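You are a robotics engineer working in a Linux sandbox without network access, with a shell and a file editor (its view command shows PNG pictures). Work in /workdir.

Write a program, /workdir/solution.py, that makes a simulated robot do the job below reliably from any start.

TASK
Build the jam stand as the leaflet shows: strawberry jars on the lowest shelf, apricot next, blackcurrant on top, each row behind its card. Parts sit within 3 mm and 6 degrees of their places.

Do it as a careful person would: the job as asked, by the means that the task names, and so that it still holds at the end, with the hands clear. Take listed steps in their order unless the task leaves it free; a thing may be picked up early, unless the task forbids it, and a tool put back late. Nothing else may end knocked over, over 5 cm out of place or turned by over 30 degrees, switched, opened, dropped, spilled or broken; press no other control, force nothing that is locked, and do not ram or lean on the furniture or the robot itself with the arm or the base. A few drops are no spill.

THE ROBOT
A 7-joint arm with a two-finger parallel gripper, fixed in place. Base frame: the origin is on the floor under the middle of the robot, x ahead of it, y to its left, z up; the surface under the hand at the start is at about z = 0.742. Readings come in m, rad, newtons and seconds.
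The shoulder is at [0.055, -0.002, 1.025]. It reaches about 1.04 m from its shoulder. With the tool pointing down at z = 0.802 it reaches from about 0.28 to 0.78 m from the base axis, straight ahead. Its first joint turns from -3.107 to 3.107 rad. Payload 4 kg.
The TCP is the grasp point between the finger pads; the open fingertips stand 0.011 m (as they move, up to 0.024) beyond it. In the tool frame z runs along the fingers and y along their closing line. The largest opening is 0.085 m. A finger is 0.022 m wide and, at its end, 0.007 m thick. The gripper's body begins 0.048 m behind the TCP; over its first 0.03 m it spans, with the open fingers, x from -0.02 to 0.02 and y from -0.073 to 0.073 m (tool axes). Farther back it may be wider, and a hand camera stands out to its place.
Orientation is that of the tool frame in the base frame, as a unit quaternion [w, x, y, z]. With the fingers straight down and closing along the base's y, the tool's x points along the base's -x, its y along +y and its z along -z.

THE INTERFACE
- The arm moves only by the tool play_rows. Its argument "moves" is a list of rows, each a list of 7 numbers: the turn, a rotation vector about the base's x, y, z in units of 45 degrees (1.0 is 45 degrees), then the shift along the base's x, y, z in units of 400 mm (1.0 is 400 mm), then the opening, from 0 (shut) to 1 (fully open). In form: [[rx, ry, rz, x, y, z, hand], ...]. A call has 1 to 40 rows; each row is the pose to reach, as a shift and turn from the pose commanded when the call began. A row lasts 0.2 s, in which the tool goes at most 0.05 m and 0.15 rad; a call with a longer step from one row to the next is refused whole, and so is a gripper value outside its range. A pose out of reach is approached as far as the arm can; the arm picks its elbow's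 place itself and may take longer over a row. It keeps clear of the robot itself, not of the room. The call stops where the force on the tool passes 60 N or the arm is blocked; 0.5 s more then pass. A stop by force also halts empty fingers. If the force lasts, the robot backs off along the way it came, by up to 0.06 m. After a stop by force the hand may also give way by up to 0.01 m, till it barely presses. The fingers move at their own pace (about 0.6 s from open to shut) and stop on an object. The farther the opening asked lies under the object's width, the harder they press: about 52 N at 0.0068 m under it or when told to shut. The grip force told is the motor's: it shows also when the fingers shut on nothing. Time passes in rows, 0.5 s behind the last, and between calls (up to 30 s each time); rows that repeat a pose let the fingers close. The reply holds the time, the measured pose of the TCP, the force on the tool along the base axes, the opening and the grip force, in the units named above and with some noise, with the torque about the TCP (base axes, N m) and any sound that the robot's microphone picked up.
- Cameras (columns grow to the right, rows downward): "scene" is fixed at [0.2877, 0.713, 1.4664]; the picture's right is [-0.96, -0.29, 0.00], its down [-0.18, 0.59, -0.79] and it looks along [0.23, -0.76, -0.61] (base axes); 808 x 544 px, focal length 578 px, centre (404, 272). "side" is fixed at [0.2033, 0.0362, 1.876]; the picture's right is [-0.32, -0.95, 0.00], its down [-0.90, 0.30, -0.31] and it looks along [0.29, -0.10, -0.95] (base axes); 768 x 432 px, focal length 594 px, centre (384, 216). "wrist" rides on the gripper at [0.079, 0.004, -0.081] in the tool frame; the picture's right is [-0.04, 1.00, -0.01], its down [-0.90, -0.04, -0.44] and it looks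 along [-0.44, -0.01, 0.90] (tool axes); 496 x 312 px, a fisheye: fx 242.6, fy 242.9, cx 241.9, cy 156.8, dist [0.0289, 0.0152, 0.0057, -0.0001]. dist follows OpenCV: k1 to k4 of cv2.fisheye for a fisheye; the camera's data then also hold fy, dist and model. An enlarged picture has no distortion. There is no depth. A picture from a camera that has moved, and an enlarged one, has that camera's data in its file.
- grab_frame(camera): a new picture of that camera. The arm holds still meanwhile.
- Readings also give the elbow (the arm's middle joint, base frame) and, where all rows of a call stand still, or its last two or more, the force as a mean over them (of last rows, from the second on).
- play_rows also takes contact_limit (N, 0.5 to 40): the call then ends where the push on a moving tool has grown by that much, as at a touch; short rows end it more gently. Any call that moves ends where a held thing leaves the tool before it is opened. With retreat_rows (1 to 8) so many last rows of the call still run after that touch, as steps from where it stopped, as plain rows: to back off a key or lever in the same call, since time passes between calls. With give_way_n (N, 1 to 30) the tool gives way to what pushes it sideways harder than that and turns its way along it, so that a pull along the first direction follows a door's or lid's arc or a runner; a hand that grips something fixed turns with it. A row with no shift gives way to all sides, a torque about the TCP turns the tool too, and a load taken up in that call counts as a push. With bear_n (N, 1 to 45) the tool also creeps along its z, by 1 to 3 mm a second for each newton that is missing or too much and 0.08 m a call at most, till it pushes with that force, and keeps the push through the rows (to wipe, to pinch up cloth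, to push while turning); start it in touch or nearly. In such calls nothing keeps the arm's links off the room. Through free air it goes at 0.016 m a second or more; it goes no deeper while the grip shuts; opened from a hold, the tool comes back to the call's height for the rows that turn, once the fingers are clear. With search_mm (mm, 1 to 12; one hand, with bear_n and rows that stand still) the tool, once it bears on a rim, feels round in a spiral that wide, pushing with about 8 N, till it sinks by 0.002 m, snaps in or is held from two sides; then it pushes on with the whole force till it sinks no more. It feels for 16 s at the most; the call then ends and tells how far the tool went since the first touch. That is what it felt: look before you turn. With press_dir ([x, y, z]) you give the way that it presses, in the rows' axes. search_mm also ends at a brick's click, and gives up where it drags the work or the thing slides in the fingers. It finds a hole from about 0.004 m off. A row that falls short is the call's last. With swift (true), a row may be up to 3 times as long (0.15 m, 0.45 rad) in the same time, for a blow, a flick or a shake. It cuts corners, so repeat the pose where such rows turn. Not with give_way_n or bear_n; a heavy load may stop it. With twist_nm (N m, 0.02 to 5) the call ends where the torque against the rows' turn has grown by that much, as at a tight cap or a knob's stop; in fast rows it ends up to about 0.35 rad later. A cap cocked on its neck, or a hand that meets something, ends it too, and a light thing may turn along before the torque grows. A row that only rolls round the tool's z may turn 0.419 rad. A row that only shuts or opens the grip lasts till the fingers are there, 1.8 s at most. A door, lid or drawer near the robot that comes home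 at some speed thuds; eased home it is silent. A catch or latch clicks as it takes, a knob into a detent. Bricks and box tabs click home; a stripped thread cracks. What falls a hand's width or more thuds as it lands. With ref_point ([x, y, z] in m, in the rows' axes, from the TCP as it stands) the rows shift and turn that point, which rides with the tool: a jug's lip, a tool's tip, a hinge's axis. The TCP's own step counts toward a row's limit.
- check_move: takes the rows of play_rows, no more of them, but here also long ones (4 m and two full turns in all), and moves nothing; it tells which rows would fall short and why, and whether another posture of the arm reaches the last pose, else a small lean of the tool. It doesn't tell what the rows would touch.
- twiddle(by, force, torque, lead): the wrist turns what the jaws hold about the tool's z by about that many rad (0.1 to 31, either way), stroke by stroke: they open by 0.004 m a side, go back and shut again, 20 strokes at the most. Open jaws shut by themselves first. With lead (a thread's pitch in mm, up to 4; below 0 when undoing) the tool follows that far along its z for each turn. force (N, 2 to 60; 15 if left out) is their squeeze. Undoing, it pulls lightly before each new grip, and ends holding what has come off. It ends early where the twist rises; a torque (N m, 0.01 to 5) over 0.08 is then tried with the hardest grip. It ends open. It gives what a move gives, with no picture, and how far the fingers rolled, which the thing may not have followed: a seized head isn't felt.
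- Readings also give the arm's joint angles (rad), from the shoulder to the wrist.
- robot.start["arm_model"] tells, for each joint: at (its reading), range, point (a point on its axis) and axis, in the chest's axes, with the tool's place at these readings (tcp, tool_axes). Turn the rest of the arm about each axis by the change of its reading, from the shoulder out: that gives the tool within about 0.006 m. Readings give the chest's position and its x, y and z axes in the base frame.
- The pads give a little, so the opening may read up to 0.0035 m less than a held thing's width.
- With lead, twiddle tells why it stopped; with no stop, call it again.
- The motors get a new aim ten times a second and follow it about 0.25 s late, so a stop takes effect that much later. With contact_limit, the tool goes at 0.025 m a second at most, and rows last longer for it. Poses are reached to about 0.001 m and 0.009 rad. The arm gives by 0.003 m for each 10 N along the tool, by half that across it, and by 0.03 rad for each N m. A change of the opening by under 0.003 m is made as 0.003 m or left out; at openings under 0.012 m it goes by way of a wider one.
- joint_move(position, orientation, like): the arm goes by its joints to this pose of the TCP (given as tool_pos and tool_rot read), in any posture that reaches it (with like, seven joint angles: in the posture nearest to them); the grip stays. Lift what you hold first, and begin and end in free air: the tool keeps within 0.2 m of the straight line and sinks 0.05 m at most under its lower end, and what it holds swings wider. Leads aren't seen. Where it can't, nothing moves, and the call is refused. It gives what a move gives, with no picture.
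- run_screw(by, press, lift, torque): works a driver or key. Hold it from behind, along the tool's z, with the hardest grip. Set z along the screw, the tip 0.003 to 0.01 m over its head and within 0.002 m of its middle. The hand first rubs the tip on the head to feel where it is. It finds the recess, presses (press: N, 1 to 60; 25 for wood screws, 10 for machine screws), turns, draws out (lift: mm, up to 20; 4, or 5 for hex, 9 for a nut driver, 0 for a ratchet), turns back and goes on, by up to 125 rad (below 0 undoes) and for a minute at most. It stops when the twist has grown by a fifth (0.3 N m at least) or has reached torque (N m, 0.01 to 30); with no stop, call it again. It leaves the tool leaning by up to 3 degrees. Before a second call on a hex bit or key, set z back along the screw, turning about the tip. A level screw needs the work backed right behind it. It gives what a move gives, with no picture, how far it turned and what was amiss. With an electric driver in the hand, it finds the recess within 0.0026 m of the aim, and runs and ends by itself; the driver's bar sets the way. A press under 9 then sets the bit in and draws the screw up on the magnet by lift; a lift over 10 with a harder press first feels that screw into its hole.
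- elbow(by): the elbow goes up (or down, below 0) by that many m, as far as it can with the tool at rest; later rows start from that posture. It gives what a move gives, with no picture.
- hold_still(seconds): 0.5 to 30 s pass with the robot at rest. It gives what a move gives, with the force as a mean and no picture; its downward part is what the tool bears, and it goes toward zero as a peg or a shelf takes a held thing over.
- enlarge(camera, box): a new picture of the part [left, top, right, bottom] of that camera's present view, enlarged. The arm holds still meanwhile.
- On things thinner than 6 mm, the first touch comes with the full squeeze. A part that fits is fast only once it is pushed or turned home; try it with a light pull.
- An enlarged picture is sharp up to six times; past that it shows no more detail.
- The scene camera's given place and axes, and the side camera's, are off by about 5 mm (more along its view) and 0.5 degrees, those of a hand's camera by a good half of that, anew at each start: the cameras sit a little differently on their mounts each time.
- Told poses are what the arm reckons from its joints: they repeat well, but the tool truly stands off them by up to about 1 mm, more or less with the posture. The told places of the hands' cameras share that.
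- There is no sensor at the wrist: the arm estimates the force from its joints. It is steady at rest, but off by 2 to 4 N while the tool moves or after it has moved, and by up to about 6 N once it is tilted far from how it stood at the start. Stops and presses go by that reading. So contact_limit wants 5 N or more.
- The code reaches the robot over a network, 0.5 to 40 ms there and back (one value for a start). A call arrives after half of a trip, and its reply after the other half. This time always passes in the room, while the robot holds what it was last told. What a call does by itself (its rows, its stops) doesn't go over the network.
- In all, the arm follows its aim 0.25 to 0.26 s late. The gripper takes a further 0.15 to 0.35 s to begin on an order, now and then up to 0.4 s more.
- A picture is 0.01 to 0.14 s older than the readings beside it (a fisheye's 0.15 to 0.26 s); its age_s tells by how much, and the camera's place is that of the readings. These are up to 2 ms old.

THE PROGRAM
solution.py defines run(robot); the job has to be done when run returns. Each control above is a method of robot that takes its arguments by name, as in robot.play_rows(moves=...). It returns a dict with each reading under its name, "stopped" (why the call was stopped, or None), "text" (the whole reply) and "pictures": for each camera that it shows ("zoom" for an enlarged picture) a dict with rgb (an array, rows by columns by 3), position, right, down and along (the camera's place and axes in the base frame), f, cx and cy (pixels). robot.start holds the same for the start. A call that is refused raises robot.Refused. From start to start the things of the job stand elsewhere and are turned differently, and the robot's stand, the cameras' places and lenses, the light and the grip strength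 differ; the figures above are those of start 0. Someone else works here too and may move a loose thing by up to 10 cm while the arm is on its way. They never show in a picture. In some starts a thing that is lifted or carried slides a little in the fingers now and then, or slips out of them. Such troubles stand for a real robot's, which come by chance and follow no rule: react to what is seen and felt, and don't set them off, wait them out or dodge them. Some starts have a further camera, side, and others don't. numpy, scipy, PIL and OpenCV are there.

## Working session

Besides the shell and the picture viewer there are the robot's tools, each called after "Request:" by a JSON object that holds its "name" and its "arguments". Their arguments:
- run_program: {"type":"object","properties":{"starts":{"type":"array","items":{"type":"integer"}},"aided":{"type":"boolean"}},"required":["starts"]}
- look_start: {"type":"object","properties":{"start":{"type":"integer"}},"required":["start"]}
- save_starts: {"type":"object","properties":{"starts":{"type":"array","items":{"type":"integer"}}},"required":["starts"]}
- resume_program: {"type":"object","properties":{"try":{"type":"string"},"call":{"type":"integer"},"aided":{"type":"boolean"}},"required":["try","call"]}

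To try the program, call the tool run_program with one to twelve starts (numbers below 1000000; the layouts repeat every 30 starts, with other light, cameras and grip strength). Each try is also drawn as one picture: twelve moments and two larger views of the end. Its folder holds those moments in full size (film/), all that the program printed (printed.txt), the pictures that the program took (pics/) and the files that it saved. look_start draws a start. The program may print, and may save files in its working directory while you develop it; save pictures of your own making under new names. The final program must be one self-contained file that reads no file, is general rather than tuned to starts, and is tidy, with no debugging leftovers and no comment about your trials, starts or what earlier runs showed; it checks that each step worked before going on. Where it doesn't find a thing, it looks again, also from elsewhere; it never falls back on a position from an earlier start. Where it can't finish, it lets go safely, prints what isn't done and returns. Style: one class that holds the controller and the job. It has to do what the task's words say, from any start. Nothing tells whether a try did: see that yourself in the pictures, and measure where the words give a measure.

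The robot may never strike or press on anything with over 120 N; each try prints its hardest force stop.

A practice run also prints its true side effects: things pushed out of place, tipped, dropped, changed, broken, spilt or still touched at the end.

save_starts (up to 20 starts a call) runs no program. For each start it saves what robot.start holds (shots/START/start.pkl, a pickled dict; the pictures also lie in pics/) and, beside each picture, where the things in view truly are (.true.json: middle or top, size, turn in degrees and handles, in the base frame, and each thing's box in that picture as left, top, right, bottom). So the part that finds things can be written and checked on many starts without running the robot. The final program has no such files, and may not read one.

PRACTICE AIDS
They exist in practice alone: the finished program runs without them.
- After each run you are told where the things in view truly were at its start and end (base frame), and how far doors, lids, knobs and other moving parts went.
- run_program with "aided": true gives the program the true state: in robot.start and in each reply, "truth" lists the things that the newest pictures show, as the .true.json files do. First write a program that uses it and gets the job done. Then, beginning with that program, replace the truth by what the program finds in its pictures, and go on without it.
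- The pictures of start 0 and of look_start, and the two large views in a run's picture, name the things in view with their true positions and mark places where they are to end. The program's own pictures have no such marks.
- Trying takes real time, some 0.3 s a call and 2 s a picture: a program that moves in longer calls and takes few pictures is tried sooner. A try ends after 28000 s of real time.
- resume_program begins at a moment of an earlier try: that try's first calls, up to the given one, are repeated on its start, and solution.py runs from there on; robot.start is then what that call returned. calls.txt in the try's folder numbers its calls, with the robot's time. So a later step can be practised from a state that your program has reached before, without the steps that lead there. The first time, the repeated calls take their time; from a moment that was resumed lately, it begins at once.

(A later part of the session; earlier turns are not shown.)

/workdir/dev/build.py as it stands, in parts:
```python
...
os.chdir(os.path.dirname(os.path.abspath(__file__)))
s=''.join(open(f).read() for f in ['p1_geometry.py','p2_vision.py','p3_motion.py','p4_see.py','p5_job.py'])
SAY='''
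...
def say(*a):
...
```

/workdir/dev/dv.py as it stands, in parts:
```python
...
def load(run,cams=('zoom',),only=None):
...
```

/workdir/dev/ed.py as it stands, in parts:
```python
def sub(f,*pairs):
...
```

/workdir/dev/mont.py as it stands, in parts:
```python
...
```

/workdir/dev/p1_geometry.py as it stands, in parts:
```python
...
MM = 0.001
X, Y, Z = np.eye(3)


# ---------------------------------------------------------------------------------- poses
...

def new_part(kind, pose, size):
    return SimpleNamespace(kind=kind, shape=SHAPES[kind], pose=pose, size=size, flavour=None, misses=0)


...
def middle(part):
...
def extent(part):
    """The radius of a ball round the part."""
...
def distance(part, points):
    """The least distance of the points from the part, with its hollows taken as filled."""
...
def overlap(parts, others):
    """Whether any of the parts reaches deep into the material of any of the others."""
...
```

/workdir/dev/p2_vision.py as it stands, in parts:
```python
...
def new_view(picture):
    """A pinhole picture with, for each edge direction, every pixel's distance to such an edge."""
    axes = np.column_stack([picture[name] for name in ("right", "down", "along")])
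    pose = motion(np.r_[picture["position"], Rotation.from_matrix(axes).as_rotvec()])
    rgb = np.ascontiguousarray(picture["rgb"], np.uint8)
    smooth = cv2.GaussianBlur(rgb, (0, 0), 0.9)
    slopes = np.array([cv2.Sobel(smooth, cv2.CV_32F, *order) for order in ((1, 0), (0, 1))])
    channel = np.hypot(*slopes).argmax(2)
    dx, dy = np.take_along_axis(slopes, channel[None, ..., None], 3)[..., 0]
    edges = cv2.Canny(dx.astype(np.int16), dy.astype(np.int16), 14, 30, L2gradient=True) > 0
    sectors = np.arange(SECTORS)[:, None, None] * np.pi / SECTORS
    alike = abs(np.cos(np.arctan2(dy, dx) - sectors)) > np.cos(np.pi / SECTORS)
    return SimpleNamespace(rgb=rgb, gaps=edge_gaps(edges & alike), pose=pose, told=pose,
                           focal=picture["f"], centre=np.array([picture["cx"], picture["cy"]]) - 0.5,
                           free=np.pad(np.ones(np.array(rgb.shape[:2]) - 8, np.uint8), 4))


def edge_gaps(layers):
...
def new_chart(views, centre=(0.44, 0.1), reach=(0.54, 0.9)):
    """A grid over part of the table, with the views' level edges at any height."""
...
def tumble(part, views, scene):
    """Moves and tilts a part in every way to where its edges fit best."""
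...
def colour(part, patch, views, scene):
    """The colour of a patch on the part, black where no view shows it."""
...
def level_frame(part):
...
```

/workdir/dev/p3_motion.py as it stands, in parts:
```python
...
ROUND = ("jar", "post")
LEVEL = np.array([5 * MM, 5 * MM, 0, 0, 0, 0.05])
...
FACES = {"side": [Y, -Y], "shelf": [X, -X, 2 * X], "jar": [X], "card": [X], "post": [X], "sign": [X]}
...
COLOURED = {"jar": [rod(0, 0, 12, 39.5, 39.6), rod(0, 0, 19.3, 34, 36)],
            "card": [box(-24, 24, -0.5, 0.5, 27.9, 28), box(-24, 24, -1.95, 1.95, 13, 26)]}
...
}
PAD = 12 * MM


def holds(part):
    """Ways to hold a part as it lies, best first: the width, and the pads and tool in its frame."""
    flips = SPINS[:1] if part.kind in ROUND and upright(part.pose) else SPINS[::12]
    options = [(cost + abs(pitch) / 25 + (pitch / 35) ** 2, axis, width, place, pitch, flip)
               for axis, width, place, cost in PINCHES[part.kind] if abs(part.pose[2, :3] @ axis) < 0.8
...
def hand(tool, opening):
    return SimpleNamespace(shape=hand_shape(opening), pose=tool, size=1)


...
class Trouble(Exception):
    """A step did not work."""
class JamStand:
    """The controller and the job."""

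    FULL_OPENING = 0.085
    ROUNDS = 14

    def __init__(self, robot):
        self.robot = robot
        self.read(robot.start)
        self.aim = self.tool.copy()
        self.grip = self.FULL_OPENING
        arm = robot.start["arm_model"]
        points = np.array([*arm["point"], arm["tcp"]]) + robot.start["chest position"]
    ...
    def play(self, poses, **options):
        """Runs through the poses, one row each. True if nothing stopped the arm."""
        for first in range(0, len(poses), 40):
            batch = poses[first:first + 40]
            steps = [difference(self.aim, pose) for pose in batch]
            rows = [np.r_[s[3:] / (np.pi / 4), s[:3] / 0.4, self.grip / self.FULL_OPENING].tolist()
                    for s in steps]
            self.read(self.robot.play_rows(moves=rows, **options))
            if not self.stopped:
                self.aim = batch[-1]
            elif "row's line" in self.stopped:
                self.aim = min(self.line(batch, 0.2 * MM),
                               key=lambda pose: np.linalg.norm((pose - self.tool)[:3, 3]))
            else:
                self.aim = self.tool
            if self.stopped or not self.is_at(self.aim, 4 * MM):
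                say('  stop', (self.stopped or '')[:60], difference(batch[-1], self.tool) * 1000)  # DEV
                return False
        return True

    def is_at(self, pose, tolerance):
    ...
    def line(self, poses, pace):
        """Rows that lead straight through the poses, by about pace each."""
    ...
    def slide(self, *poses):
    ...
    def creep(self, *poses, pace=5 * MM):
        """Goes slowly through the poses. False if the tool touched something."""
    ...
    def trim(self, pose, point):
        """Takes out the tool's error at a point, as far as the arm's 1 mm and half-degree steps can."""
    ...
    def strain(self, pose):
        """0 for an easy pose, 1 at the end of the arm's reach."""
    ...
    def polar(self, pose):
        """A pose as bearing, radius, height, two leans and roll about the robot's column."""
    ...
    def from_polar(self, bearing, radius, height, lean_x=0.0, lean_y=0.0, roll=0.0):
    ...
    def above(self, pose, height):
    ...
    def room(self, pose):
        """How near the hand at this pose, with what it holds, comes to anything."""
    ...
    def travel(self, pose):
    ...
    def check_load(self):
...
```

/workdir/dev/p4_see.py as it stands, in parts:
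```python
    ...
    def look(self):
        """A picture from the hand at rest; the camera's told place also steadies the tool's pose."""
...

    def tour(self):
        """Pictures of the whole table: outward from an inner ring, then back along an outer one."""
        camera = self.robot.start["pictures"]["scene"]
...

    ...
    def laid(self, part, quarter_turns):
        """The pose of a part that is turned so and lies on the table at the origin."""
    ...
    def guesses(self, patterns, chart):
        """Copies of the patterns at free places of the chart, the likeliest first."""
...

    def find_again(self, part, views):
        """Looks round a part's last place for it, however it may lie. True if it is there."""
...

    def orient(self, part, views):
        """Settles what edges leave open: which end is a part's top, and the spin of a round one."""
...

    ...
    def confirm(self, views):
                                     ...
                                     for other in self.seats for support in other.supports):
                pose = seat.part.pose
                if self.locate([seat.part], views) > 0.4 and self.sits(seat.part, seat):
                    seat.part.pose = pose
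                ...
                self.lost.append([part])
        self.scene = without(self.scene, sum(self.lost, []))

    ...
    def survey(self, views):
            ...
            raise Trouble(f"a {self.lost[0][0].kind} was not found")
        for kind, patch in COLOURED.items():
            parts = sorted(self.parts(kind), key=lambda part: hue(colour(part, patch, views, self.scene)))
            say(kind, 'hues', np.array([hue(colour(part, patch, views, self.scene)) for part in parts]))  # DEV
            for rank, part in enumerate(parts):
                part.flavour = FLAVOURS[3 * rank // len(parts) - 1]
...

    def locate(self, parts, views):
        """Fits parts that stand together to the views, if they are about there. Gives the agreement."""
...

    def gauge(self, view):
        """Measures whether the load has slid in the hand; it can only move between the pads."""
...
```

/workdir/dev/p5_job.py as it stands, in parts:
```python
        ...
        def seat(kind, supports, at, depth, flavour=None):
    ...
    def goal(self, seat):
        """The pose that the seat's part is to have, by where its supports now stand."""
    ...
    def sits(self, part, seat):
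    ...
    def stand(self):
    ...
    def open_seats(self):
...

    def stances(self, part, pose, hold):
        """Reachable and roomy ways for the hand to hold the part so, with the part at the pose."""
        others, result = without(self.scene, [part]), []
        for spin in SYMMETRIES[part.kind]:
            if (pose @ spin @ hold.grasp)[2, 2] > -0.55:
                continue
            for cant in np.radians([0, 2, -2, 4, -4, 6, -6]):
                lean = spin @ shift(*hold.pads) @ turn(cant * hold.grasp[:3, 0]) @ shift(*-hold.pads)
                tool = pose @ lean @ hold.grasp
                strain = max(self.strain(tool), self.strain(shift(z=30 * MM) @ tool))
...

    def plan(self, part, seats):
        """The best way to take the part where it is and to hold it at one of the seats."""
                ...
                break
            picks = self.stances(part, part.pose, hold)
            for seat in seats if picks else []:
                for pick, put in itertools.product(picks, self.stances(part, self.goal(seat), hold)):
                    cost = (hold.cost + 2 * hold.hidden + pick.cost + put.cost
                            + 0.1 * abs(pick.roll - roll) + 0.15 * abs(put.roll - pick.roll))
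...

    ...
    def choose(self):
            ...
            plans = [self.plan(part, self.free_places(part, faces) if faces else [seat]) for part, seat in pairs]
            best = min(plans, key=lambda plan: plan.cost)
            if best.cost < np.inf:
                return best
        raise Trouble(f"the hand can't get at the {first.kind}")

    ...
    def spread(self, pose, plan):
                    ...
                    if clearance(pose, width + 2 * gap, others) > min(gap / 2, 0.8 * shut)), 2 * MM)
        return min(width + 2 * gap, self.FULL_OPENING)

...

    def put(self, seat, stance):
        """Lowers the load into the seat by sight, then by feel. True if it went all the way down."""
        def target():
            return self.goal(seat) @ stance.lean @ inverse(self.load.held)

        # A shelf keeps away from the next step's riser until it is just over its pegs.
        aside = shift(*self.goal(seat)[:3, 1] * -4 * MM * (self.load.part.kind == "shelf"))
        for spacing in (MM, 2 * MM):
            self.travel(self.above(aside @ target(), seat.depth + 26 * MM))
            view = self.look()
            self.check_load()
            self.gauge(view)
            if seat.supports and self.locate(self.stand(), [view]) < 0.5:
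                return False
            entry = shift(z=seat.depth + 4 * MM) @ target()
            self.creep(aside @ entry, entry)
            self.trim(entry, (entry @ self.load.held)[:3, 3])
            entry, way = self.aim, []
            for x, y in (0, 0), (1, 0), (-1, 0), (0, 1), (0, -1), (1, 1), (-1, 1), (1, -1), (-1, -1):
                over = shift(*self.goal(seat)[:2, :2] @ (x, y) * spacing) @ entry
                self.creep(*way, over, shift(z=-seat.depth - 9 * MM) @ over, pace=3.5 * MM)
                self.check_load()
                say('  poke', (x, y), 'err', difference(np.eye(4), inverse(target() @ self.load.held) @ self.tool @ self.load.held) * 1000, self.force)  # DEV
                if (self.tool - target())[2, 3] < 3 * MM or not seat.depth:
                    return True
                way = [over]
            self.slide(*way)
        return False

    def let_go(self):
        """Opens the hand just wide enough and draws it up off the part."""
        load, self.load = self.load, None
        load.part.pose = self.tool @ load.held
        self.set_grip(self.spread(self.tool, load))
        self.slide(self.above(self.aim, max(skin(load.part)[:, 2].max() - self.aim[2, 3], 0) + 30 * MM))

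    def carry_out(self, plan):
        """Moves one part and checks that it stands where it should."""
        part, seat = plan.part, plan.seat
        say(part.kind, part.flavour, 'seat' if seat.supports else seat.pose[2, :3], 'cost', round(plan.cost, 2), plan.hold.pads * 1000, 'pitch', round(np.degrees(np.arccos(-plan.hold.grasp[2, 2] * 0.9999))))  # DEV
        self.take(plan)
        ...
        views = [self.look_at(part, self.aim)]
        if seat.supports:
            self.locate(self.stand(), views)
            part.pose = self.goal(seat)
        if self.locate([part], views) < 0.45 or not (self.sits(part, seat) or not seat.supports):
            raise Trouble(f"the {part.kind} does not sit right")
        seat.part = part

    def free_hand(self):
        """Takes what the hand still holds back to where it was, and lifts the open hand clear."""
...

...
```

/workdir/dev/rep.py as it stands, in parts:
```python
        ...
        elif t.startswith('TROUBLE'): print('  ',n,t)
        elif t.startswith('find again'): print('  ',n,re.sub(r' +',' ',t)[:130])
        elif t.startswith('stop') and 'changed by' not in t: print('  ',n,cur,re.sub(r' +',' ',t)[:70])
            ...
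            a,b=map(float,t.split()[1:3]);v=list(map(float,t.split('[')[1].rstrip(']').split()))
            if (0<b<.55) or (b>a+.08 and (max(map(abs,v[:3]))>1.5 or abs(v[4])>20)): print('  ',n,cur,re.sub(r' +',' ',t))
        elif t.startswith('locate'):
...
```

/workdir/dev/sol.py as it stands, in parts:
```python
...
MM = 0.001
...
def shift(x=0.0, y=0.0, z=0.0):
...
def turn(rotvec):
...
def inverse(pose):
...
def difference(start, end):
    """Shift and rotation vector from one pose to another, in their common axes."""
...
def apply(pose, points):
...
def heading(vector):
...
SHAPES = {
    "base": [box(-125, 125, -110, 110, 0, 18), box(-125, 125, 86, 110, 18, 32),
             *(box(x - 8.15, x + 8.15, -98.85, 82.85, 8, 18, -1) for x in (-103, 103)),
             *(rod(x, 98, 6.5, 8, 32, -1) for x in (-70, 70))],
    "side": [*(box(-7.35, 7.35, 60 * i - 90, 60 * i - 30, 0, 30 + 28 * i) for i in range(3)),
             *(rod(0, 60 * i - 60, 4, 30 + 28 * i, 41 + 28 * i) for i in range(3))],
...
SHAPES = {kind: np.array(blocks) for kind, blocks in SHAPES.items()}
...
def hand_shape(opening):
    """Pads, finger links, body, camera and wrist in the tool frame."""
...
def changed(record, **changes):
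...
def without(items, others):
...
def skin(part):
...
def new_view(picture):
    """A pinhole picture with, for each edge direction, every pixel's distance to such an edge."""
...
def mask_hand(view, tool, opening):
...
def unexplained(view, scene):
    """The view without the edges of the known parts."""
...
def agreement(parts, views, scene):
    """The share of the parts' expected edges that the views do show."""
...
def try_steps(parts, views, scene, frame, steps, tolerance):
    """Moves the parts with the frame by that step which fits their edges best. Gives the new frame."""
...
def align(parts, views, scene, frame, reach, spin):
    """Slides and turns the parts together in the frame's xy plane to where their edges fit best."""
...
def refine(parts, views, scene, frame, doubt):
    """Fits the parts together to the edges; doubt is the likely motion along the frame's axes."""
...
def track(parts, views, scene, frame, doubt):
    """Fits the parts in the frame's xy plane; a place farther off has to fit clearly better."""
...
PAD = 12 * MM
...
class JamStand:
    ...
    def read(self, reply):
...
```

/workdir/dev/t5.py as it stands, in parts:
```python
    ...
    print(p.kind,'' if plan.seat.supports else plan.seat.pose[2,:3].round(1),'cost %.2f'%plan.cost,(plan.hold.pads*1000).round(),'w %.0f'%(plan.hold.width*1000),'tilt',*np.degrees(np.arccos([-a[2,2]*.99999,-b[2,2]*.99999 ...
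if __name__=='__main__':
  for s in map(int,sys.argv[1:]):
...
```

View /workdir/dev/a.png

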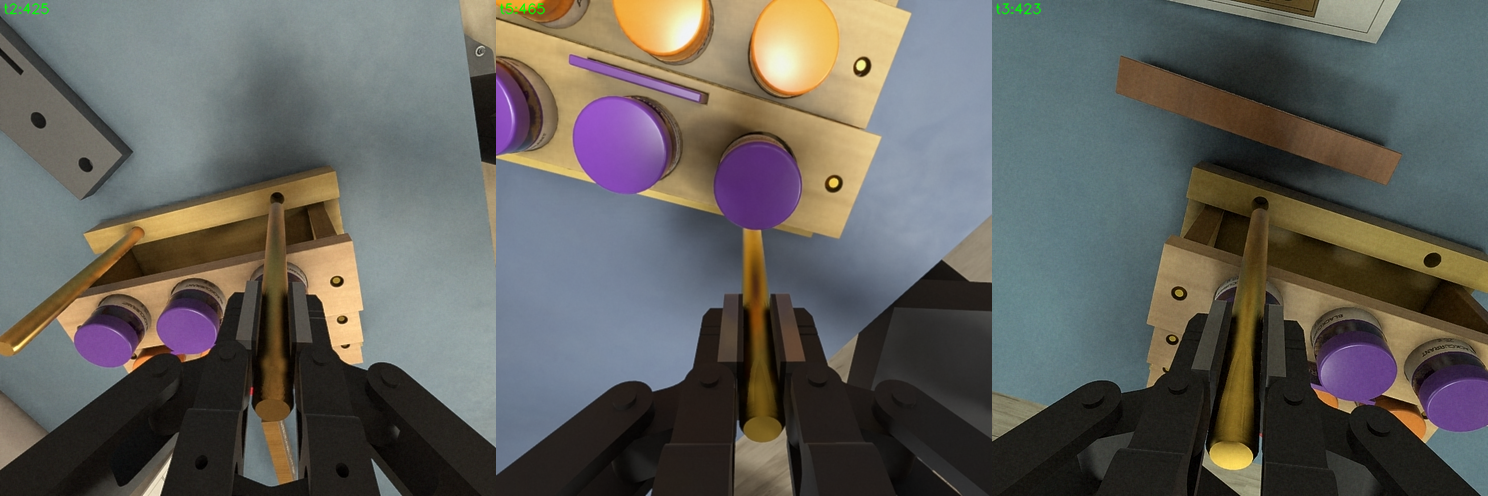

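```bash
cd /workdir/dev && export OMP_NUM_THREADS=1 OPENBLAS_NUM_THREADS=1 && cat > gset.py <<'E'
# collects the first gauge picture of every carry -> gset.pkl
from dv import *
import re
out=[]
for run in sorted(sum((glob.glob('../runs/'+a+'_*') for a in sys.argv[1:]),[])):
    T=open(run+'/trace.txt').read().split('\n');S=pickle.load(open(run+'/states.pkl','rb'));ev=[];fresh=False
    for l in T:
        if ' closed ' in l: fresh=True
        if ' gauge ' in l and fresh: ev.append([int(l.split()[0][1:]),l.split('gauge')[1],None]);fresh=False
        if ' poke ' in l and ev and ev[-1][2] is None: ev[-1][2]=np.array(l.split('[')[2].split(']')[0].split(),float)
    V,L=load(run,only=[e[0] for e in ev]);V={v.n:v for v in V}
    for n,g,p in ev:
        st=pickle.loads(S[n]);v=V[n];v.pose=v.told@st['mount'];a,b=map(float,g.split()[:2]);d=np.array(g.split('[')[1].rstrip(']').split(),float)
        if p is None: continue
        clean=abs(p[2])<1.2 and not(b>max(.5,a+.08) and (abs(d[:3]).max()>1.2 or abs(d[4])>15))
        out.append(SimpleNamespace(run=run[8:],n=n,rgb=v.rgb,pose=v.pose,focal=v.focal,centre=v.centre,tool=st['tool'],opening=st['opening'],load=st['load'],scene=st['scene'],clean=clean,poke=p))
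        if not clean: print(run[8:],n,st['load'].part.kind,a,b,d.round(1),'z',p[2])
pickle.dump(out,open('gset.pkl','wb'));print(len(out),sum(o.clean for o in out))
E
python3 gset.py 011 012 | sed -E 's/ +/ /g'
```

```text
011_start0 333 jar 0.39 0.83 [ -0.4 0.1 2.1 -1.5 -40. 0. ] z 1.6
011_start0 353 jar 0.4 0.82 [ -0.7 0.1 2.8 -2. -34.6 0. ] z 1.52
011_start0 395 card 0.9 0.89 [ 0.1 0. 0.2 -1.4 -4.6 -0.5] z 1.37
011_start0 502 sign 0.88 0.88 [ 0. -0. -0.4 0.3 5.2 0.9] z 20.54
012_start2 425 post 0.73 0.82 [ 6.5 -0.4 3.7 1.9 80.8 0.5] z 21.05
012_start3 448 post 0.81 0.83 [-0.7 0.2 0.3 -0.9 -4.9 0.1] z 18.64
012_start4 36 side 0.75 0.88 [-0.3 -0. 0.6 -8. -8.4 4. ] z 10.28
012_start4 109 side 0.73 0.86 [-0. -0. 0.2 -9.4 -4.5 4.1] z 10.69
012_start4 182 side 0.84 0.86 [ 0.2 -0.2 -0. 0.2 -1.7 1.3] z 11.1
012_start4 261 side 0.82 0.84 [-0. -0.2 0.1 -1. -2.3 1.6] z 9.78
012_start4 457 shelf 0.33 0.86 [-1. -0.4 5.8 2. 3. 1.9] z 0.0
012_start4 519 jar 0.35 0.87 [ 2.1 -0.6 2.1 6.7 -0.2 -0.7] z 1.66
012_start4 684 card 0.28 0.52 [-2.6 -0.3 4.9 0.7 -1.9 5.6] z 5.88
012_start5 56 side 0.79 0.8 [ 0.3 -0.1 0.7 -0.1 2.6 -1. ] z 3.14
012_start5 128 side 0.8 0.84 [-0.3 0. 0.1 -4.6 0.2 -2.5] z 2.13
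012_start5 188 shelf 0.34 0.85 [ 0.2 -0.2 4. 1.6 0.5 1. ] z 0.4
012_start5 465 post 0.65 0.84 [ -6.4 1.1 -8.1 -8.4 -32.1 -0.4] z 31.23
012_start6 58 side 0.89 0.91 [-0.4 0.2 -0. -3.4 -2.7 -1.2] z 9.19
012_start6 137 side 0.84 0.85 [ 0.1 -0. -0.5 0.3 -2.9 0.6] z 9.07
012_start6 269 side 0.8 0.82 [ 0.8 -0.1 -0.7 1.3 9.3 -0.4] z 13.66
012_start6 347 side 0.8 0.81 [-0.4 0.1 0. -3.1 -6. -1.2] z 11.12
012_start6 428 side 0.31 0.63 [ -12.2 -0.2 7.6 4.2 -130.8 2. ] z 27.98
012_start7 39 side 0.56 0.85 [ 2.3 -0.2 5.6 0.7 62.5 -1.3] z -0.55
012_start7 387 card 0.78 0.91 [ 0.2 -0.2 0.5 2.8 1.3 -0.4] z 8.82
012_start8 360 card 0.48 0.65 [ 0.1 -0.6 0.4 -1.5 5.2 12.3] z 9.68
012_start9 370 card 0.45 0.69 [-2.6 0. 5.8 -0.2 34.1 0.3] z 5.7
012_start9 436 post 0.79 0.81 [ -1.7 0.2 -0.3 -1.6 -12.3 0. ] z -1.35
012_start9 456 post 0.79 0.8 [-1. 0. -0.5 -0.2 -4.9 0. ] z 1.25
185 157
```

```bash
cd /workdir/dev && export OMP_NUM_THREADS=1 OPENBLAS_NUM_THREADS=1 && cat > gt.py <<'E'
from dv import *
G=[o for o in pickle.load(open('gset.pkl','rb')) if o.clean]
SHAPES['hand']=hand_shape(.085)
def handp(o): return SimpleNamespace(kind='hand',shape=hand_shape(o.opening)[:-3],pose=o.tool,size=1)
def g0(part,v,o):
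    pads=o.tool@shift(z=PAD)@turn(np.pi/2*X);sc=without(o.scene,[o.load.part])
    score,(pose,)=track([part],[v],sc,pads,[MM,MM,.3*MM,.01,.01,.02])
    return pose if score>max(.5,agreement([part],[v],sc)+.08) else part.pose
def mk(occ,margin,reaches=(0,4,9),dz=3):
  def g1(part,v,o):
    pads=o.tool@shift(z=PAD)@turn(np.pi/2*X);sc=without(o.scene,[o.load.part])
    if occ: v=changed(v,free=v.full);sc=sc+[handp(o)]
    rest=changed(part);refine([rest],[v],sc,pads,[.4*MM,.4*MM,.4*MM,.005,.005,.004]);best=(max(agreement([rest],[v],sc)+margin,.5),part.pose)
    for reach in reaches:
        g=changed(rest)
        if reach: align([g],[v],sc,pads,reach*MM,reach*.012)
        refine([g],[v],sc,pads,[1.5*MM,dz*MM,.2*MM,.004,.004,.03]);s=agreement([g],[v],sc)-reach*.002
        if s>best[0]: best=(s,g.pose)
    return best[1]
  return g1
def test(C,kinds,reps=3,show=False):
  for kind in kinds:
    R={c:[[],[]] for c in C};rng=np.random.default_rng(1)
    for o in [o for o in G if o.load.part.kind==kind][::4 if kind=='jar' else 1][:18]:
        v=new_view(dict(rgb=o.rgb,position=o.pose[:3,3],right=o.pose[:3,0],down=o.pose[:3,1],along=o.pose[:3,2],f=o.focal,cx=o.centre[0]+.5,cy=o.centre[1]+.5));v.full=v.free.copy();mask_hand(v,o.tool,o.opening)
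        true=o.tool@o.load.held;pads=o.tool@shift(z=PAD);R3=true[:3,:3]
        for k in range(reps+1):
            sl=np.eye(4)
            if k: sl=shift(*(np.cross(o.tool[:3,1],Z)*rng.uniform(-2.5,2.5)+Z*rng.uniform(1.5,7))*MM)@pads@turn(Y*rng.uniform(-.07,.07))@inverse(pads)
            for c,f in C.items():
                p=f(changed(o.load.part,pose=sl@true),v,o);e=difference(true,p)*1000
                R[c][k>0].append([np.hypot(*e[:2]),abs(e[2]),np.hypot(*e[3:5])])
                if show and np.hypot(*e[:2])>2: print(c,o.run,o.n,k,(difference(true,sl@true)*1000).round(),e.round())
    for c in C:
        a,b=map(np.array,R[c]);print('%-6s%-8s'%(kind,c),'rest n=%d xy>1: %d max %.1f |'%(len(a),(a[:,0]>1).sum(),a[:,0].max()),'slid xy>1 %.2f >2.5 %.2f  z>2 %.2f tilt>20 %.2f'%((b[:,0]>1).mean(),(b[:,0]>2.5).mean(),(b[:,1]>2).mean(),(b[:,2]>20).mean()))
if __name__=='__main__': test({'g0':g0,'m.04':mk(0,.04),'o.04':mk(1,.04),'o.02':mk(1,.02)},sys.argv[1:])
E
(python3 gt.py side shelf jar > o1.txt 2>&1 & python3 gt.py card post sign > o2.txt 2>&1; wait); cat o1.txt o2.txt
```

```text
side  g0       rest n=17 xy>1: 0 max 0.7 | slid xy>1 0.25 >2.5 0.04  z>2 0.10 tilt>20 0.16
side  m.04     rest n=17 xy>1: 0 max 0.0 | slid xy>1 0.22 >2.5 0.00  z>2 0.00 tilt>20 0.14
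side  o.04     rest n=17 xy>1: 0 max 0.0 | slid xy>1 0.16 >2.5 0.00  z>2 0.02 tilt>20 0.08
side  o.02     rest n=17 xy>1: 0 max 0.0 | slid xy>1 0.16 >2.5 0.00  z>2 0.02 tilt>20 0.08
shelf g0       rest n=18 xy>1: 1 max 1.1 | slid xy>1 0.07 >2.5 0.00  z>2 0.00 tilt>20 0.00
shelf m.04     rest n=18 xy>1: 0 max 0.0 | slid xy>1 0.06 >2.5 0.00  z>2 0.00 tilt>20 0.00
shelf o.04     rest n=18 xy>1: 0 max 0.0 | slid xy>1 0.06 >2.5 0.00  z>2 0.00 tilt>20 0.00
shelf o.02     rest n=18 xy>1: 0 max 0.0 | slid xy>1 0.06 >2.5 0.00  z>2 0.00 tilt>20 0.00
jar   g0       rest n=18 xy>1: 0 max 0.0 | slid xy>1 0.67 >2.5 0.24  z>2 0.15 tilt>20 0.61
jar   m.04     rest n=18 xy>1: 0 max 0.0 | slid xy>1 0.67 >2.5 0.28  z>2 0.11 tilt>20 0.61
jar   o.04     rest n=18 xy>1: 0 max 0.0 | slid xy>1 0.59 >2.5 0.20  z>2 0.09 tilt>20 0.48
jar   o.02     rest n=18 xy>1: 0 max 0.1 | slid xy>1 0.57 >2.5 0.17  z>2 0.07 tilt>20 0.46
card  g0       rest n=18 xy>1: 0 max 0.7 | slid xy>1 0.56 >2.5 0.20  z>2 0.72 tilt>20 0.63
card  m.04     rest n=18 xy>1: 0 max 0.0 | slid xy>1 0.54 >2.5 0.26  z>2 0.63 tilt>20 0.56
card  o.04     rest n=18 xy>1: 0 max 0.0 | slid xy>1 0.52 >2.5 0.28  z>2 0.43 tilt>20 0.44
card  o.02     rest n=18 xy>1: 1 max 6.3 | slid xy>1 0.48 >2.5 0.26  z>2 0.43 tilt>20 0.44
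post  g0       rest n=10 xy>1: 1 max 1.1 | slid xy>1 0.77 >2.5 0.37  z>2 0.83 tilt>20 0.47
post  m.04     rest n=10 xy>1: 3 max 3.5 | slid xy>1 0.70 >2.5 0.33  z>2 0.67 tilt>20 0.37
post  o.04     rest n=10 xy>1: 2 max 4.7 | slid xy>1 0.70 >2.5 0.33  z>2 0.40 tilt>20 0.37
post  o.02     rest n=10 xy>1: 3 max 4.9 | slid xy>1 0.67 >2.5 0.30  z>2 0.33 tilt>20 0.33
sign  g0       rest n=5 xy>1: 0 max 0.0 | slid xy>1 0.33 >2.5 0.20  z>2 0.13 tilt>20 0.20
sign  m.04     rest n=5 xy>1: 0 max 0.0 | slid xy>1 0.20 >2.5 0.13  z>2 0.07 tilt>20 0.07
sign  o.04     rest n=5 xy>1: 0 max 0.0 | slid xy>1 0.20 >2.5 0.13  z>2 0.13 tilt>20 0.13
sign  o.02     rest n=5 xy>1: 0 max 0.0 | slid xy>1 0.20 >2.5 0.13  z>2 0.07 tilt>20 0.13
```

```bash
cd /workdir/dev && export OMP_NUM_THREADS=1 OPENBLAS_NUM_THREADS=1 && cat > gt2.py <<'E'
from gt import *
rng=np.random.default_rng(5)
def mk2(touch,margin,tol=1.2,unex=0):
  def g(part,v,o):
    sc=without(o.scene,[o.load.part]);v=changed(unexplained(v,sc) if unex else v,free=v.full);sc=sc+[handp(o)]
    if touch:
        true=changed(part,pose=o.tool@o.load.held);part=changed(part,pose=shift(z=skin(true)[:,2].min()-skin(part)[:,2].min()+rng.normal()*.5*MM)@part.pose)
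    pads=shift(*apply(o.tool,PAD*Z))@turn(heading(o.tool[:3,1])*Z)   # x closing, y level, z up
    rest=changed(part);refine([rest],[v],sc,pads,[.4*MM,.4*MM,.4*MM,.004,.005,.005]);best=(max(agreement([rest],[v],sc)+margin,.5),part.pose)
    for far in (0,1):
        g=changed(rest)
        if far: try_steps([g],[v],sc,pads,itertools.product([0],np.arange(-3,4)*MM,np.arange(-1,2)*MM if touch else np.arange(-8,9)*MM,np.linspace(-.08,.08,11),[0],[0]),tol*MM)
        refine([g],[v],sc,pads,[.2*MM,MM,(.5 if touch else 1.5)*MM,.02,.004,.004]);s=agreement([g],[v],sc)-far*.005
        if s>best[0]: best=(s,g.pose)
    return best[1]
  return g
if __name__=='__main__': test({'v.03':mk2(0,.03),'t.01':mk2(1,.01),'t-.1':mk2(1,-.1)},sys.argv[1:])
E
(python3 gt2.py side shelf jar > o1.txt 2>&1 & python3 gt2.py card post sign > o2.txt 2>&1; wait); cat o1.txt o2.txt
```

```text
side  v.03     rest n=17 xy>1: 0 max 0.0 | slid xy>1 0.20 >2.5 0.02  z>2 0.04 tilt>20 0.18
side  t.01     rest n=17 xy>1: 1 max 1.3 | slid xy>1 0.43 >2.5 0.16  z>2 0.31 tilt>20 0.33
side  t-.1     rest n=17 xy>1: 1 max 1.3 | slid xy>1 0.41 >2.5 0.18  z>2 0.27 tilt>20 0.31
shelf v.03     rest n=18 xy>1: 0 max 0.0 | slid xy>1 0.09 >2.5 0.00  z>2 0.00 tilt>20 0.00
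shelf t.01     rest n=18 xy>1: 0 max 0.0 | slid xy>1 0.46 >2.5 0.07  z>2 0.44 tilt>20 0.39
shelf t-.1     rest n=18 xy>1: 1 max 1.1 | slid xy>1 0.43 >2.5 0.07  z>2 0.48 tilt>20 0.41
jar   v.03     rest n=18 xy>1: 1 max 2.1 | slid xy>1 0.61 >2.5 0.24  z>2 0.09 tilt>20 0.65
jar   t.01     rest n=18 xy>1: 0 max 0.8 | slid xy>1 0.46 >2.5 0.09  z>2 0.00 tilt>20 0.56
jar   t-.1     rest n=18 xy>1: 2 max 1.4 | slid xy>1 0.46 >2.5 0.11  z>2 0.00 tilt>20 0.50
card  v.03     rest n=18 xy>1: 1 max 4.4 | slid xy>1 0.48 >2.5 0.24  z>2 0.33 tilt>20 0.44
card  t.01     rest n=18 xy>1: 1 max 6.2 | slid xy>1 0.31 >2.5 0.04  z>2 0.04 tilt>20 0.43
card  t-.1     rest n=18 xy>1: 2 max 6.2 | slid xy>1 0.28 >2.5 0.06  z>2 0.02 tilt>20 0.35
post  v.03     rest n=10 xy>1: 3 max 11.6 | slid xy>1 0.70 >2.5 0.33  z>2 0.47 tilt>20 0.40
post  t.01     rest n=10 xy>1: 6 max 12.6 | slid xy>1 0.70 >2.5 0.30  z>2 0.03 tilt>20 0.30
post  t-.1     rest n=10 xy>1: 6 max 10.5 | slid xy>1 0.63 >2.5 0.20  z>2 0.00 tilt>20 0.23
sign  v.03     rest n=5 xy>1: 0 max 0.0 | slid xy>1 0.27 >2.5 0.00  z>2 0.07 tilt>20 0.33
sign  t.01     rest n=5 xy>1: 0 max 0.6 | slid xy>1 0.53 >2.5 0.07  z>2 0.47 tilt>20 0.20
sign  t-.1     rest n=5 xy>1: 0 max 0.5 | slid xy>1 0.47 >2.5 0.07  z>2 0.47 tilt>20 0.33
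```

```bash
cd /workdir/dev && cat ed.py && mkdir -p old2 && cp p*.py old2/ && python3 - <<'E'
from ed import *
# ---- geometry / motion
sub('p1_geometry.py','''def new_part(kind, pose, size):
    return SimpleNamespace(kind=kind, shape=SHAPES[kind], pose=pose, size=size, flavour=None, misses=0)
''','''SHAPES["hand"] = hand_shape(FULL_OPENING)


def new_part(kind, pose, size):
    return SimpleNamespace(kind=kind, shape=SHAPES[kind], pose=pose, size=size,
                           hue=None, flavour=None, misses=0)
''')
sub('p1_geometry.py','X, Y, Z = np.eye(3)\n','X, Y, Z = np.eye(3)\nFULL_OPENING = 85 * MM\n')
import re
for f in ('p3_motion.py','p4_see.py','p5_job.py'):
    s=open(f).read().replace('    FULL_OPENING = 0.085\n','').replace('self.FULL_OPENING','FULL_OPENING');open(f,'w').write(s)
sub('p3_motion.py','SimpleNamespace(shape=hand_shape(opening), pose=tool, size=1)','SimpleNamespace(kind="hand", shape=hand_shape(opening), pose=tool, size=1)')
sub('p3_motion.py','''            if not self.stopped:
                self.aim = batch[-1]
            elif "row's line" in self.stopped:
                self.aim = min(self.line(batch, 0.2 * MM),
                               key=lambda pose: np.linalg.norm((pose - self.tool)[:3, 3]))
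            else:
                self.aim = self.tool
            if self.stopped or not self.is_at(self.aim, 4 * MM):
                say('  stop', (self.stopped or '')[:60], difference(batch[-1], self.tool) * 1000)  # DEV
                return False
        return True
''','''            if self.stopped or not self.is_at(batch[-1], 4 * MM):
                say('  stop', (self.stopped or '')[:60], difference(batch[-1], self.tool) * 1000)  # DEV
                way = self.line(batch, 0.2 * MM) if "row's line" in (self.stopped or "") else [self.tool]
                self.aim = min(way, key=lambda pose: np.linalg.norm((pose - self.tool)[:3, 3]))
                return False
            self.aim = batch[-1]
        return True
''')
sub('p3_motion.py','PAD = 12 * MM\n','''PAD = 12 * MM
# On its way down, a shelf keeps off the next step's riser and a post shows against the bare table.
ASIDE = {"shelf": -4 * MM, "post": 45 * MM}
# Where to feel for a seat: across the pads, and farther along them, since a part can slide that way.
PROBES = 1.2 * MM * np.array(sorted(itertools.product(range(-2, 3), range(-4, 5)),
                                    key=lambda step: np.hypot(1.9 * step[0], step[1])))
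''')
sub('p2_vision.py','''    return SimpleNamespace(rgb=rgb, gaps=edge_gaps(edges & alike), pose=pose, told=pose,
                           focal=picture["f"], centre=np.array([picture["cx"], picture["cy"]]) - 0.5,
                           free=np.pad(np.ones(np.array(rgb.shape[:2]) - 8, np.uint8), 4))
''','''    return SimpleNamespace(rgb=rgb, gaps=edge_gaps(edges & alike), pose=pose, told=pose, free=inside(rgb),
                           focal=picture["f"], centre=np.array([picture["cx"], picture["cy"]]) - 0.5)


def inside(rgb):
    """A mask of the picture without its border."""
    return np.pad(np.ones(np.array(rgb.shape[:2]) - 8, np.uint8), 4)
''')
# ---- seeing
s=open('p4_see.py').read()
a=s.index('    def find_again');b=s.index('    def orient')
s=s[:a]+'''    def search(self, part, views, reach):
        """Ways in which the part may now lie round its last place, with their scores; the best first."""
        views = [unexplained(view, self.scene) for view in views]
        chart, found = new_chart(views, middle(part), reach), []
        poses = [part.pose, *(self.goal(seat) for seat in self.open_seats()[:3] if seat.kind == part.kind
                              and all(support.part for support in seat.supports))]
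        for heights, count in (([0], 5), (np.arange(12, 121, 12) * MM, 9)):
            patterns = [[changed(part, pose=shift(z=height) @ self.laid(part, face))]
                        for face in [0 * X, *FACES[part.kind]] for height in heights]
            poses += [group[0].pose for group in itertools.islice(self.guesses(patterns, chart), count)]
        for pose in poses:
            level, loose = changed(part, pose=pose), changed(part, pose=pose)
            level.pose, = track([level], views, self.scene, level_frame(level), LEVEL)[1]
            tumble(loose, views, self.scene)
            for guess, handicap in ((level, 0), (loose, 0.06)):
                self.orient(guess, views)
                if self.can_rest(guess):
                    found.append((agreement([guess], views, self.scene) - handicap, guess))
        found.sort(key=lambda entry: -entry[0])
        say('search', part.kind, len(views), *[(round(s, 2), (middle(g) * 1000).round().tolist(), g.pose[2, :3].round(2).tolist()) for s, g in found[:2]])  # DEV
        return found

    def can_rest(self, part):
        """Whether the part would lie on the table or on other parts, and not in them."""
        height = skin(part)[:, 2].min() - self.table
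        others = without(self.scene, self.parts("leaflet"))
        borne = height < 4 * MM or any(distance(other, skin(part)) < 5 * MM for other in others)
        return borne and height > -4 * MM and not overlap([part], self.scene)

    def find_again(self, part, views):
        """Looks for a part from afar, and then closely at the likeliest places. True if it is found."""
        tried = []
        for score, guess in self.search(part, views, min(0.1 + 0.1 * part.misses, 0.6)):
            if score > 0.35 and len(tried) < 3 and all(distance(old, skin(guess)) > 0 for old in tried):
                tried.append(guess)
                near = self.close_ups(guess)
                for sure, found in self.search(guess, near, extent(part) + 40 * MM)[:1]:
                    if sure > 0.6 - 0.03 * part.misses:
                        part.pose, part.hue = found.pose, self.hue_of(found, near)
                        self.scene.append(part)
                        return True
        return False

    def hue_of(self, part, views):
        return part.kind in COLOURED and hue(colour(part, COLOURED[part.kind], views, self.scene))

'''+s[b:]
a=s.index('    def tour')
s=s[:a]+'''    def close_ups(self, part):
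        """Two pictures of a part from near by, with the camera on either side of it."""
        views, self.grip = [], FULL_OPENING
        for roll in np.array([1.3, -1.3]) * np.copysign(1, self.polar(self.aim)[5]):
            for far, lean in itertools.product(np.arange(0.09, 0.4, 0.03), (0, -0.3, 0.3, -0.6, -0.9)):
                pose = self.from_polar(heading(middle(part) - self.shoulder), 0, 0, 0, lean, roll)
                pose = shift(*middle(part) - apply(pose, np.array([0.02, 0, far + extent(part)]))) @ pose
                if self.strain(pose) < 0.8 and self.room(pose) > 30 * MM:
                    self.travel(pose)
                    break
            views.append(self.look())
        return views

'''+s[a:]
a=s.index('                pose = seat.part.pose\n');b=s.index('        self.scene = without(self.scene, sum(self.lost')
s=s[:a]+'''                if not (self.is_seated(seat.part, seat, views)
                        or self.is_seated(seat.part, seat, self.close_ups(seat.part))):
                    seat.part = None
        for part in without(self.scene, self.stand()):
            if (part.kind in FACES and self.locate([part], views) < 0.6
                    and self.locate([part], self.close_ups(part)) < 0.55):
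                self.lost.append([part])
'''+s[b:]
a=s.index('        for kind, patch in COLOURED');b=s.index('            for rank, part in')
s=s[:a]+'''        for part in self.scene:
            part.hue = part.hue or self.hue_of(part, views)
        for kind in COLOURED:
            parts = sorted(self.parts(kind), key=lambda part: part.hue)
            say(kind, 'hues', np.array([part.hue for part in parts]))  # DEV
'''+s[b:]
a=s.index('    def gauge')
s=s[:a]+'''    def is_seated(self, part, seat, views):
        part.pose = self.goal(seat)
        return self.locate([part], views) > 0.45 and self.sits(part, seat)

    def gauge(self, view, sag):
        """Measures whether the load has slid between the pads; a touch may have told how far down."""
        part, felt = self.load.part, sag is not None
        part.pose = shift(z=-(sag or 0)) @ self.tool @ self.load.held
        views = [changed(view, free=inside(view.rgb))]
        fingers = changed(hand(self.tool, 0), shape=hand_shape(self.opening)[:-3])
        scene = [fingers, *without(self.scene, [part])]
        pads = shift(*apply(self.tool, PAD * Z)) @ turn(heading(self.tool[:3, 1]) * Z)
        still = changed(part)
        refine([still], views, scene, pads, [0.4 * MM] * 3 + [0.005] * 3)
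        best = max(agreement([still], views, scene) + (0.005 if felt else 0.05), 0.5)
        was, rest = part.pose, agreement([still], views, scene)  # DEV
        for reach in (0.3, 1):
            slid = changed(still)
            steps = itertools.product([0], range(-3, 4), [0] if felt else range(-8, 3), range(-80, 81, 16), [0], [0])
            try_steps([slid], views, scene, pads, np.array(list(steps)) * reach * MM, 1.2 * MM)
            refine([slid], views, scene, pads, [0.2 * MM, MM, (0.5 if felt else 2) * MM, 0.025, 0.004, 0.004])
            score = agreement([slid], views, scene) - 0.01 * reach
            if score > best:
                best, part.pose = score, slid.pose
        say('  gauge', round(rest, 2), round(best if part.pose is not was else rest, 2), difference(self.load.held, inverse(self.tool) @ part.pose) * 1000)  # DEV
        self.load.held = inverse(self.tool) @ part.pose
'''
open('p4_see.py','w').write(s)
# ---- job
s=open('p5_job.py').read()
a=s.index('    def put(');b=s.index('    def let_go')
s=s[:a]+'''    def put(self, seat, stance):
        """Lowers the load into the seat by sight, then by feel. True if it went in."""
        def target():
            return self.goal(seat) @ stance.lean @ inverse(self.load.held)

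        kind, sag = self.load.part.kind, None
        for count in (5, 11, 27):
            for aside in (shift(*self.goal(seat)[:3, 1] * ASIDE.get(kind, 0)), shift()):
                hover = self.above(aside @ target(), seat.depth + 26 * MM)
                if self.strain(hover) < 1.1 and self.room(hover) > 2 * MM:
                    break
            self.travel(hover)
            view = self.look()
            self.check_load()
            self.gauge(view, sag)
            if seat.supports and self.locate(self.stand(), [view]) < 0.5:
                return False
            entry = shift(z=seat.depth + 9 * MM) @ target()
            self.creep(aside @ entry, entry)
            self.trim(entry, (entry @ self.load.held)[:3, 3])
            rim = self.feel(target(), seat.depth, PROBES[:count])
            if rim is None:
                return True
            if kind in (*ROUND, "card"):
                sag = max(rim - seat.depth, -2 * MM)
        return False

    def feel(self, target, depth, probes):
        """Lowers the load here and there until it sinks in; if it never does, gives the rim's height."""
        entry, heights = self.aim, []
        for probe in probes:
            over = shift(*turn(heading(entry[:3, 1]) * Z)[:2, :2] @ probe) @ entry
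            if heights:
                self.slide(shift(z=(entry - self.aim)[2, 3]) @ self.aim, over)
            self.creep(shift(z=-depth - 14 * MM) @ over, pace=3.5 * MM)
            self.check_load()
            heights.append((self.tool - target)[2, 3])
            say('  poke', (probe * 1000).round(1).tolist().__repr__().replace('[', '(').replace(']', ')'), 'err', difference(np.eye(4), inverse(target @ self.load.held) @ self.tool @ self.load.held) * 1000)  # DEV
            if not depth or heights[-1] < min(max(depth, *heights) - 3.5 * MM, 8.5 * MM):
                return None
        self.slide(over)
        return np.median(heights)

'''+s[b:]
a=s.index('        if seat.supports:\n            self.locate(self.stand(), views)');b=s.index('    def free_hand')
s=s[:a]+'''        if seat.supports:
            self.locate(self.stand(), views)
        if not (self.is_seated(part, seat, views) if seat.supports else self.locate([part], views) > 0.45):
            raise Trouble(f"the {part.kind} does not sit right")
        seat.part = part

'''+s[b:]
open('p5_job.py','w').write(s)
sub('p5_job.py','''    def stances(self, part, pose, hold):
        """Reachable and roomy ways for the hand to hold the part so, with the part at the pose."""
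        others, result = without(self.scene, [part]), []
''','''    def stances(self, part, pose, hold, pivot):
        """Reachable and roomy ways to hold the part at the pose; in need the hand cants about the pivot."""
        others, result = without(self.scene, [part]), []
''')
sub('p5_job.py','''            for cant in np.radians([0, 2, -2, 4, -4, 6, -6]):
                lean = spin @ shift(*hold.pads) @ turn(cant * hold.grasp[:3, 0]) @ shift(*-hold.pads)
''','''            axis = np.cross(hold.grasp[:3, 1], (pose @ spin)[2, :3])
            for cant in np.radians([0, 2, -2, 4, -4, 6, -6]):
                lean = spin @ shift(*pivot) @ turn(cant * axis) @ shift(*-pivot)
''')
sub('p5_job.py','self.stances(part, part.pose, hold)','self.stances(part, part.pose, hold, hold.pads)')
sub('p5_job.py','''                for pick, put in itertools.product(picks, self.stances(part, self.goal(seat), hold)):
''','''                puts = self.stances(part, self.goal(seat), hold, seat.depth / 3 * Z)
                for pick, put in itertools.product(picks, puts):
''')
sub('p5_job.py','''            best = min(plans, key=lambda plan: plan.cost)
            if best.cost < np.inf:
                return best
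''','''            if any(plan.cost < np.inf for plan in plans):
                return min(plans, key=lambda plan: plan.cost)
''')
E
python3 build.py hooks.py && python3 build.py lib && cat build.py
```

```text
def sub(f,*pairs):
    s=open(f).read()
    for a,b in zip(pairs[::2],pairs[1::2]):
        assert s.count(a)==1,(f,s.count(a),a)
        s=s.replace(a,b)
    open(f,'w').write(s)
def between(f,a,b,new):
    s=open(f).read();i=s.index(a);j=s.index(b,i+1) if b else len(s)
    open(f,'w').write(s[:i]+new+s[j:])
import sys,os
os.chdir(os.path.dirname(os.path.abspath(__file__)))
s=''.join(open(f).read() for f in ['p1_geometry.py','p2_vision.py','p3_motion.py','p4_see.py','p5_job.py'])
SAY='''

np.set_printoptions(precision=2, suppress=True, linewidth=170)
REC = None
def say(*a):
    t = ' '.join(str(round(float(x), 4) if isinstance(x, (float, np.floating)) else x) for x in a)
    if REC is None: print(t)
    else: REC.lines.append('[%d %.0fs] %s' % (REC.n, REC.t, t))
'''
open('sol.py','w').write(s+SAY)
if not sys.argv[1:]:
    open('../solution.py','w').write(''.join(l for l in s.splitlines(True) if not l.rstrip().endswith('# DEV')))
elif sys.argv[1:]!=['lib']:
    open('../solution.py','w').write(s+SAY+''.join(open(f).read() for f in sys.argv[1:]))
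```

```bash
cd /workdir/dev && python3 - <<'E'
from ed import *
sub('p4_see.py','''                if not (self.is_seated(seat.part, seat, views)
                        or self.is_seated(seat.part, seat, self.close_ups(seat.part))):
                    seat.part = None
''','''                pose = seat.part.pose
                if self.is_seated(seat.part, seat, views):
                    seat.part.pose = pose
                elif not self.is_seated(seat.part, seat, self.close_ups(seat.part)):
                    seat.part = None
''')
sub('rep.py',"elif t.startswith('find again')","elif t.startswith('search')","(b>a+.08 and","(b>a and")
E
python3 build.py hooks.py && python3 -m pyflakes ../solution.py; python3 -c "import sol"
```

```text
python3.13: No module named pyflakes
```

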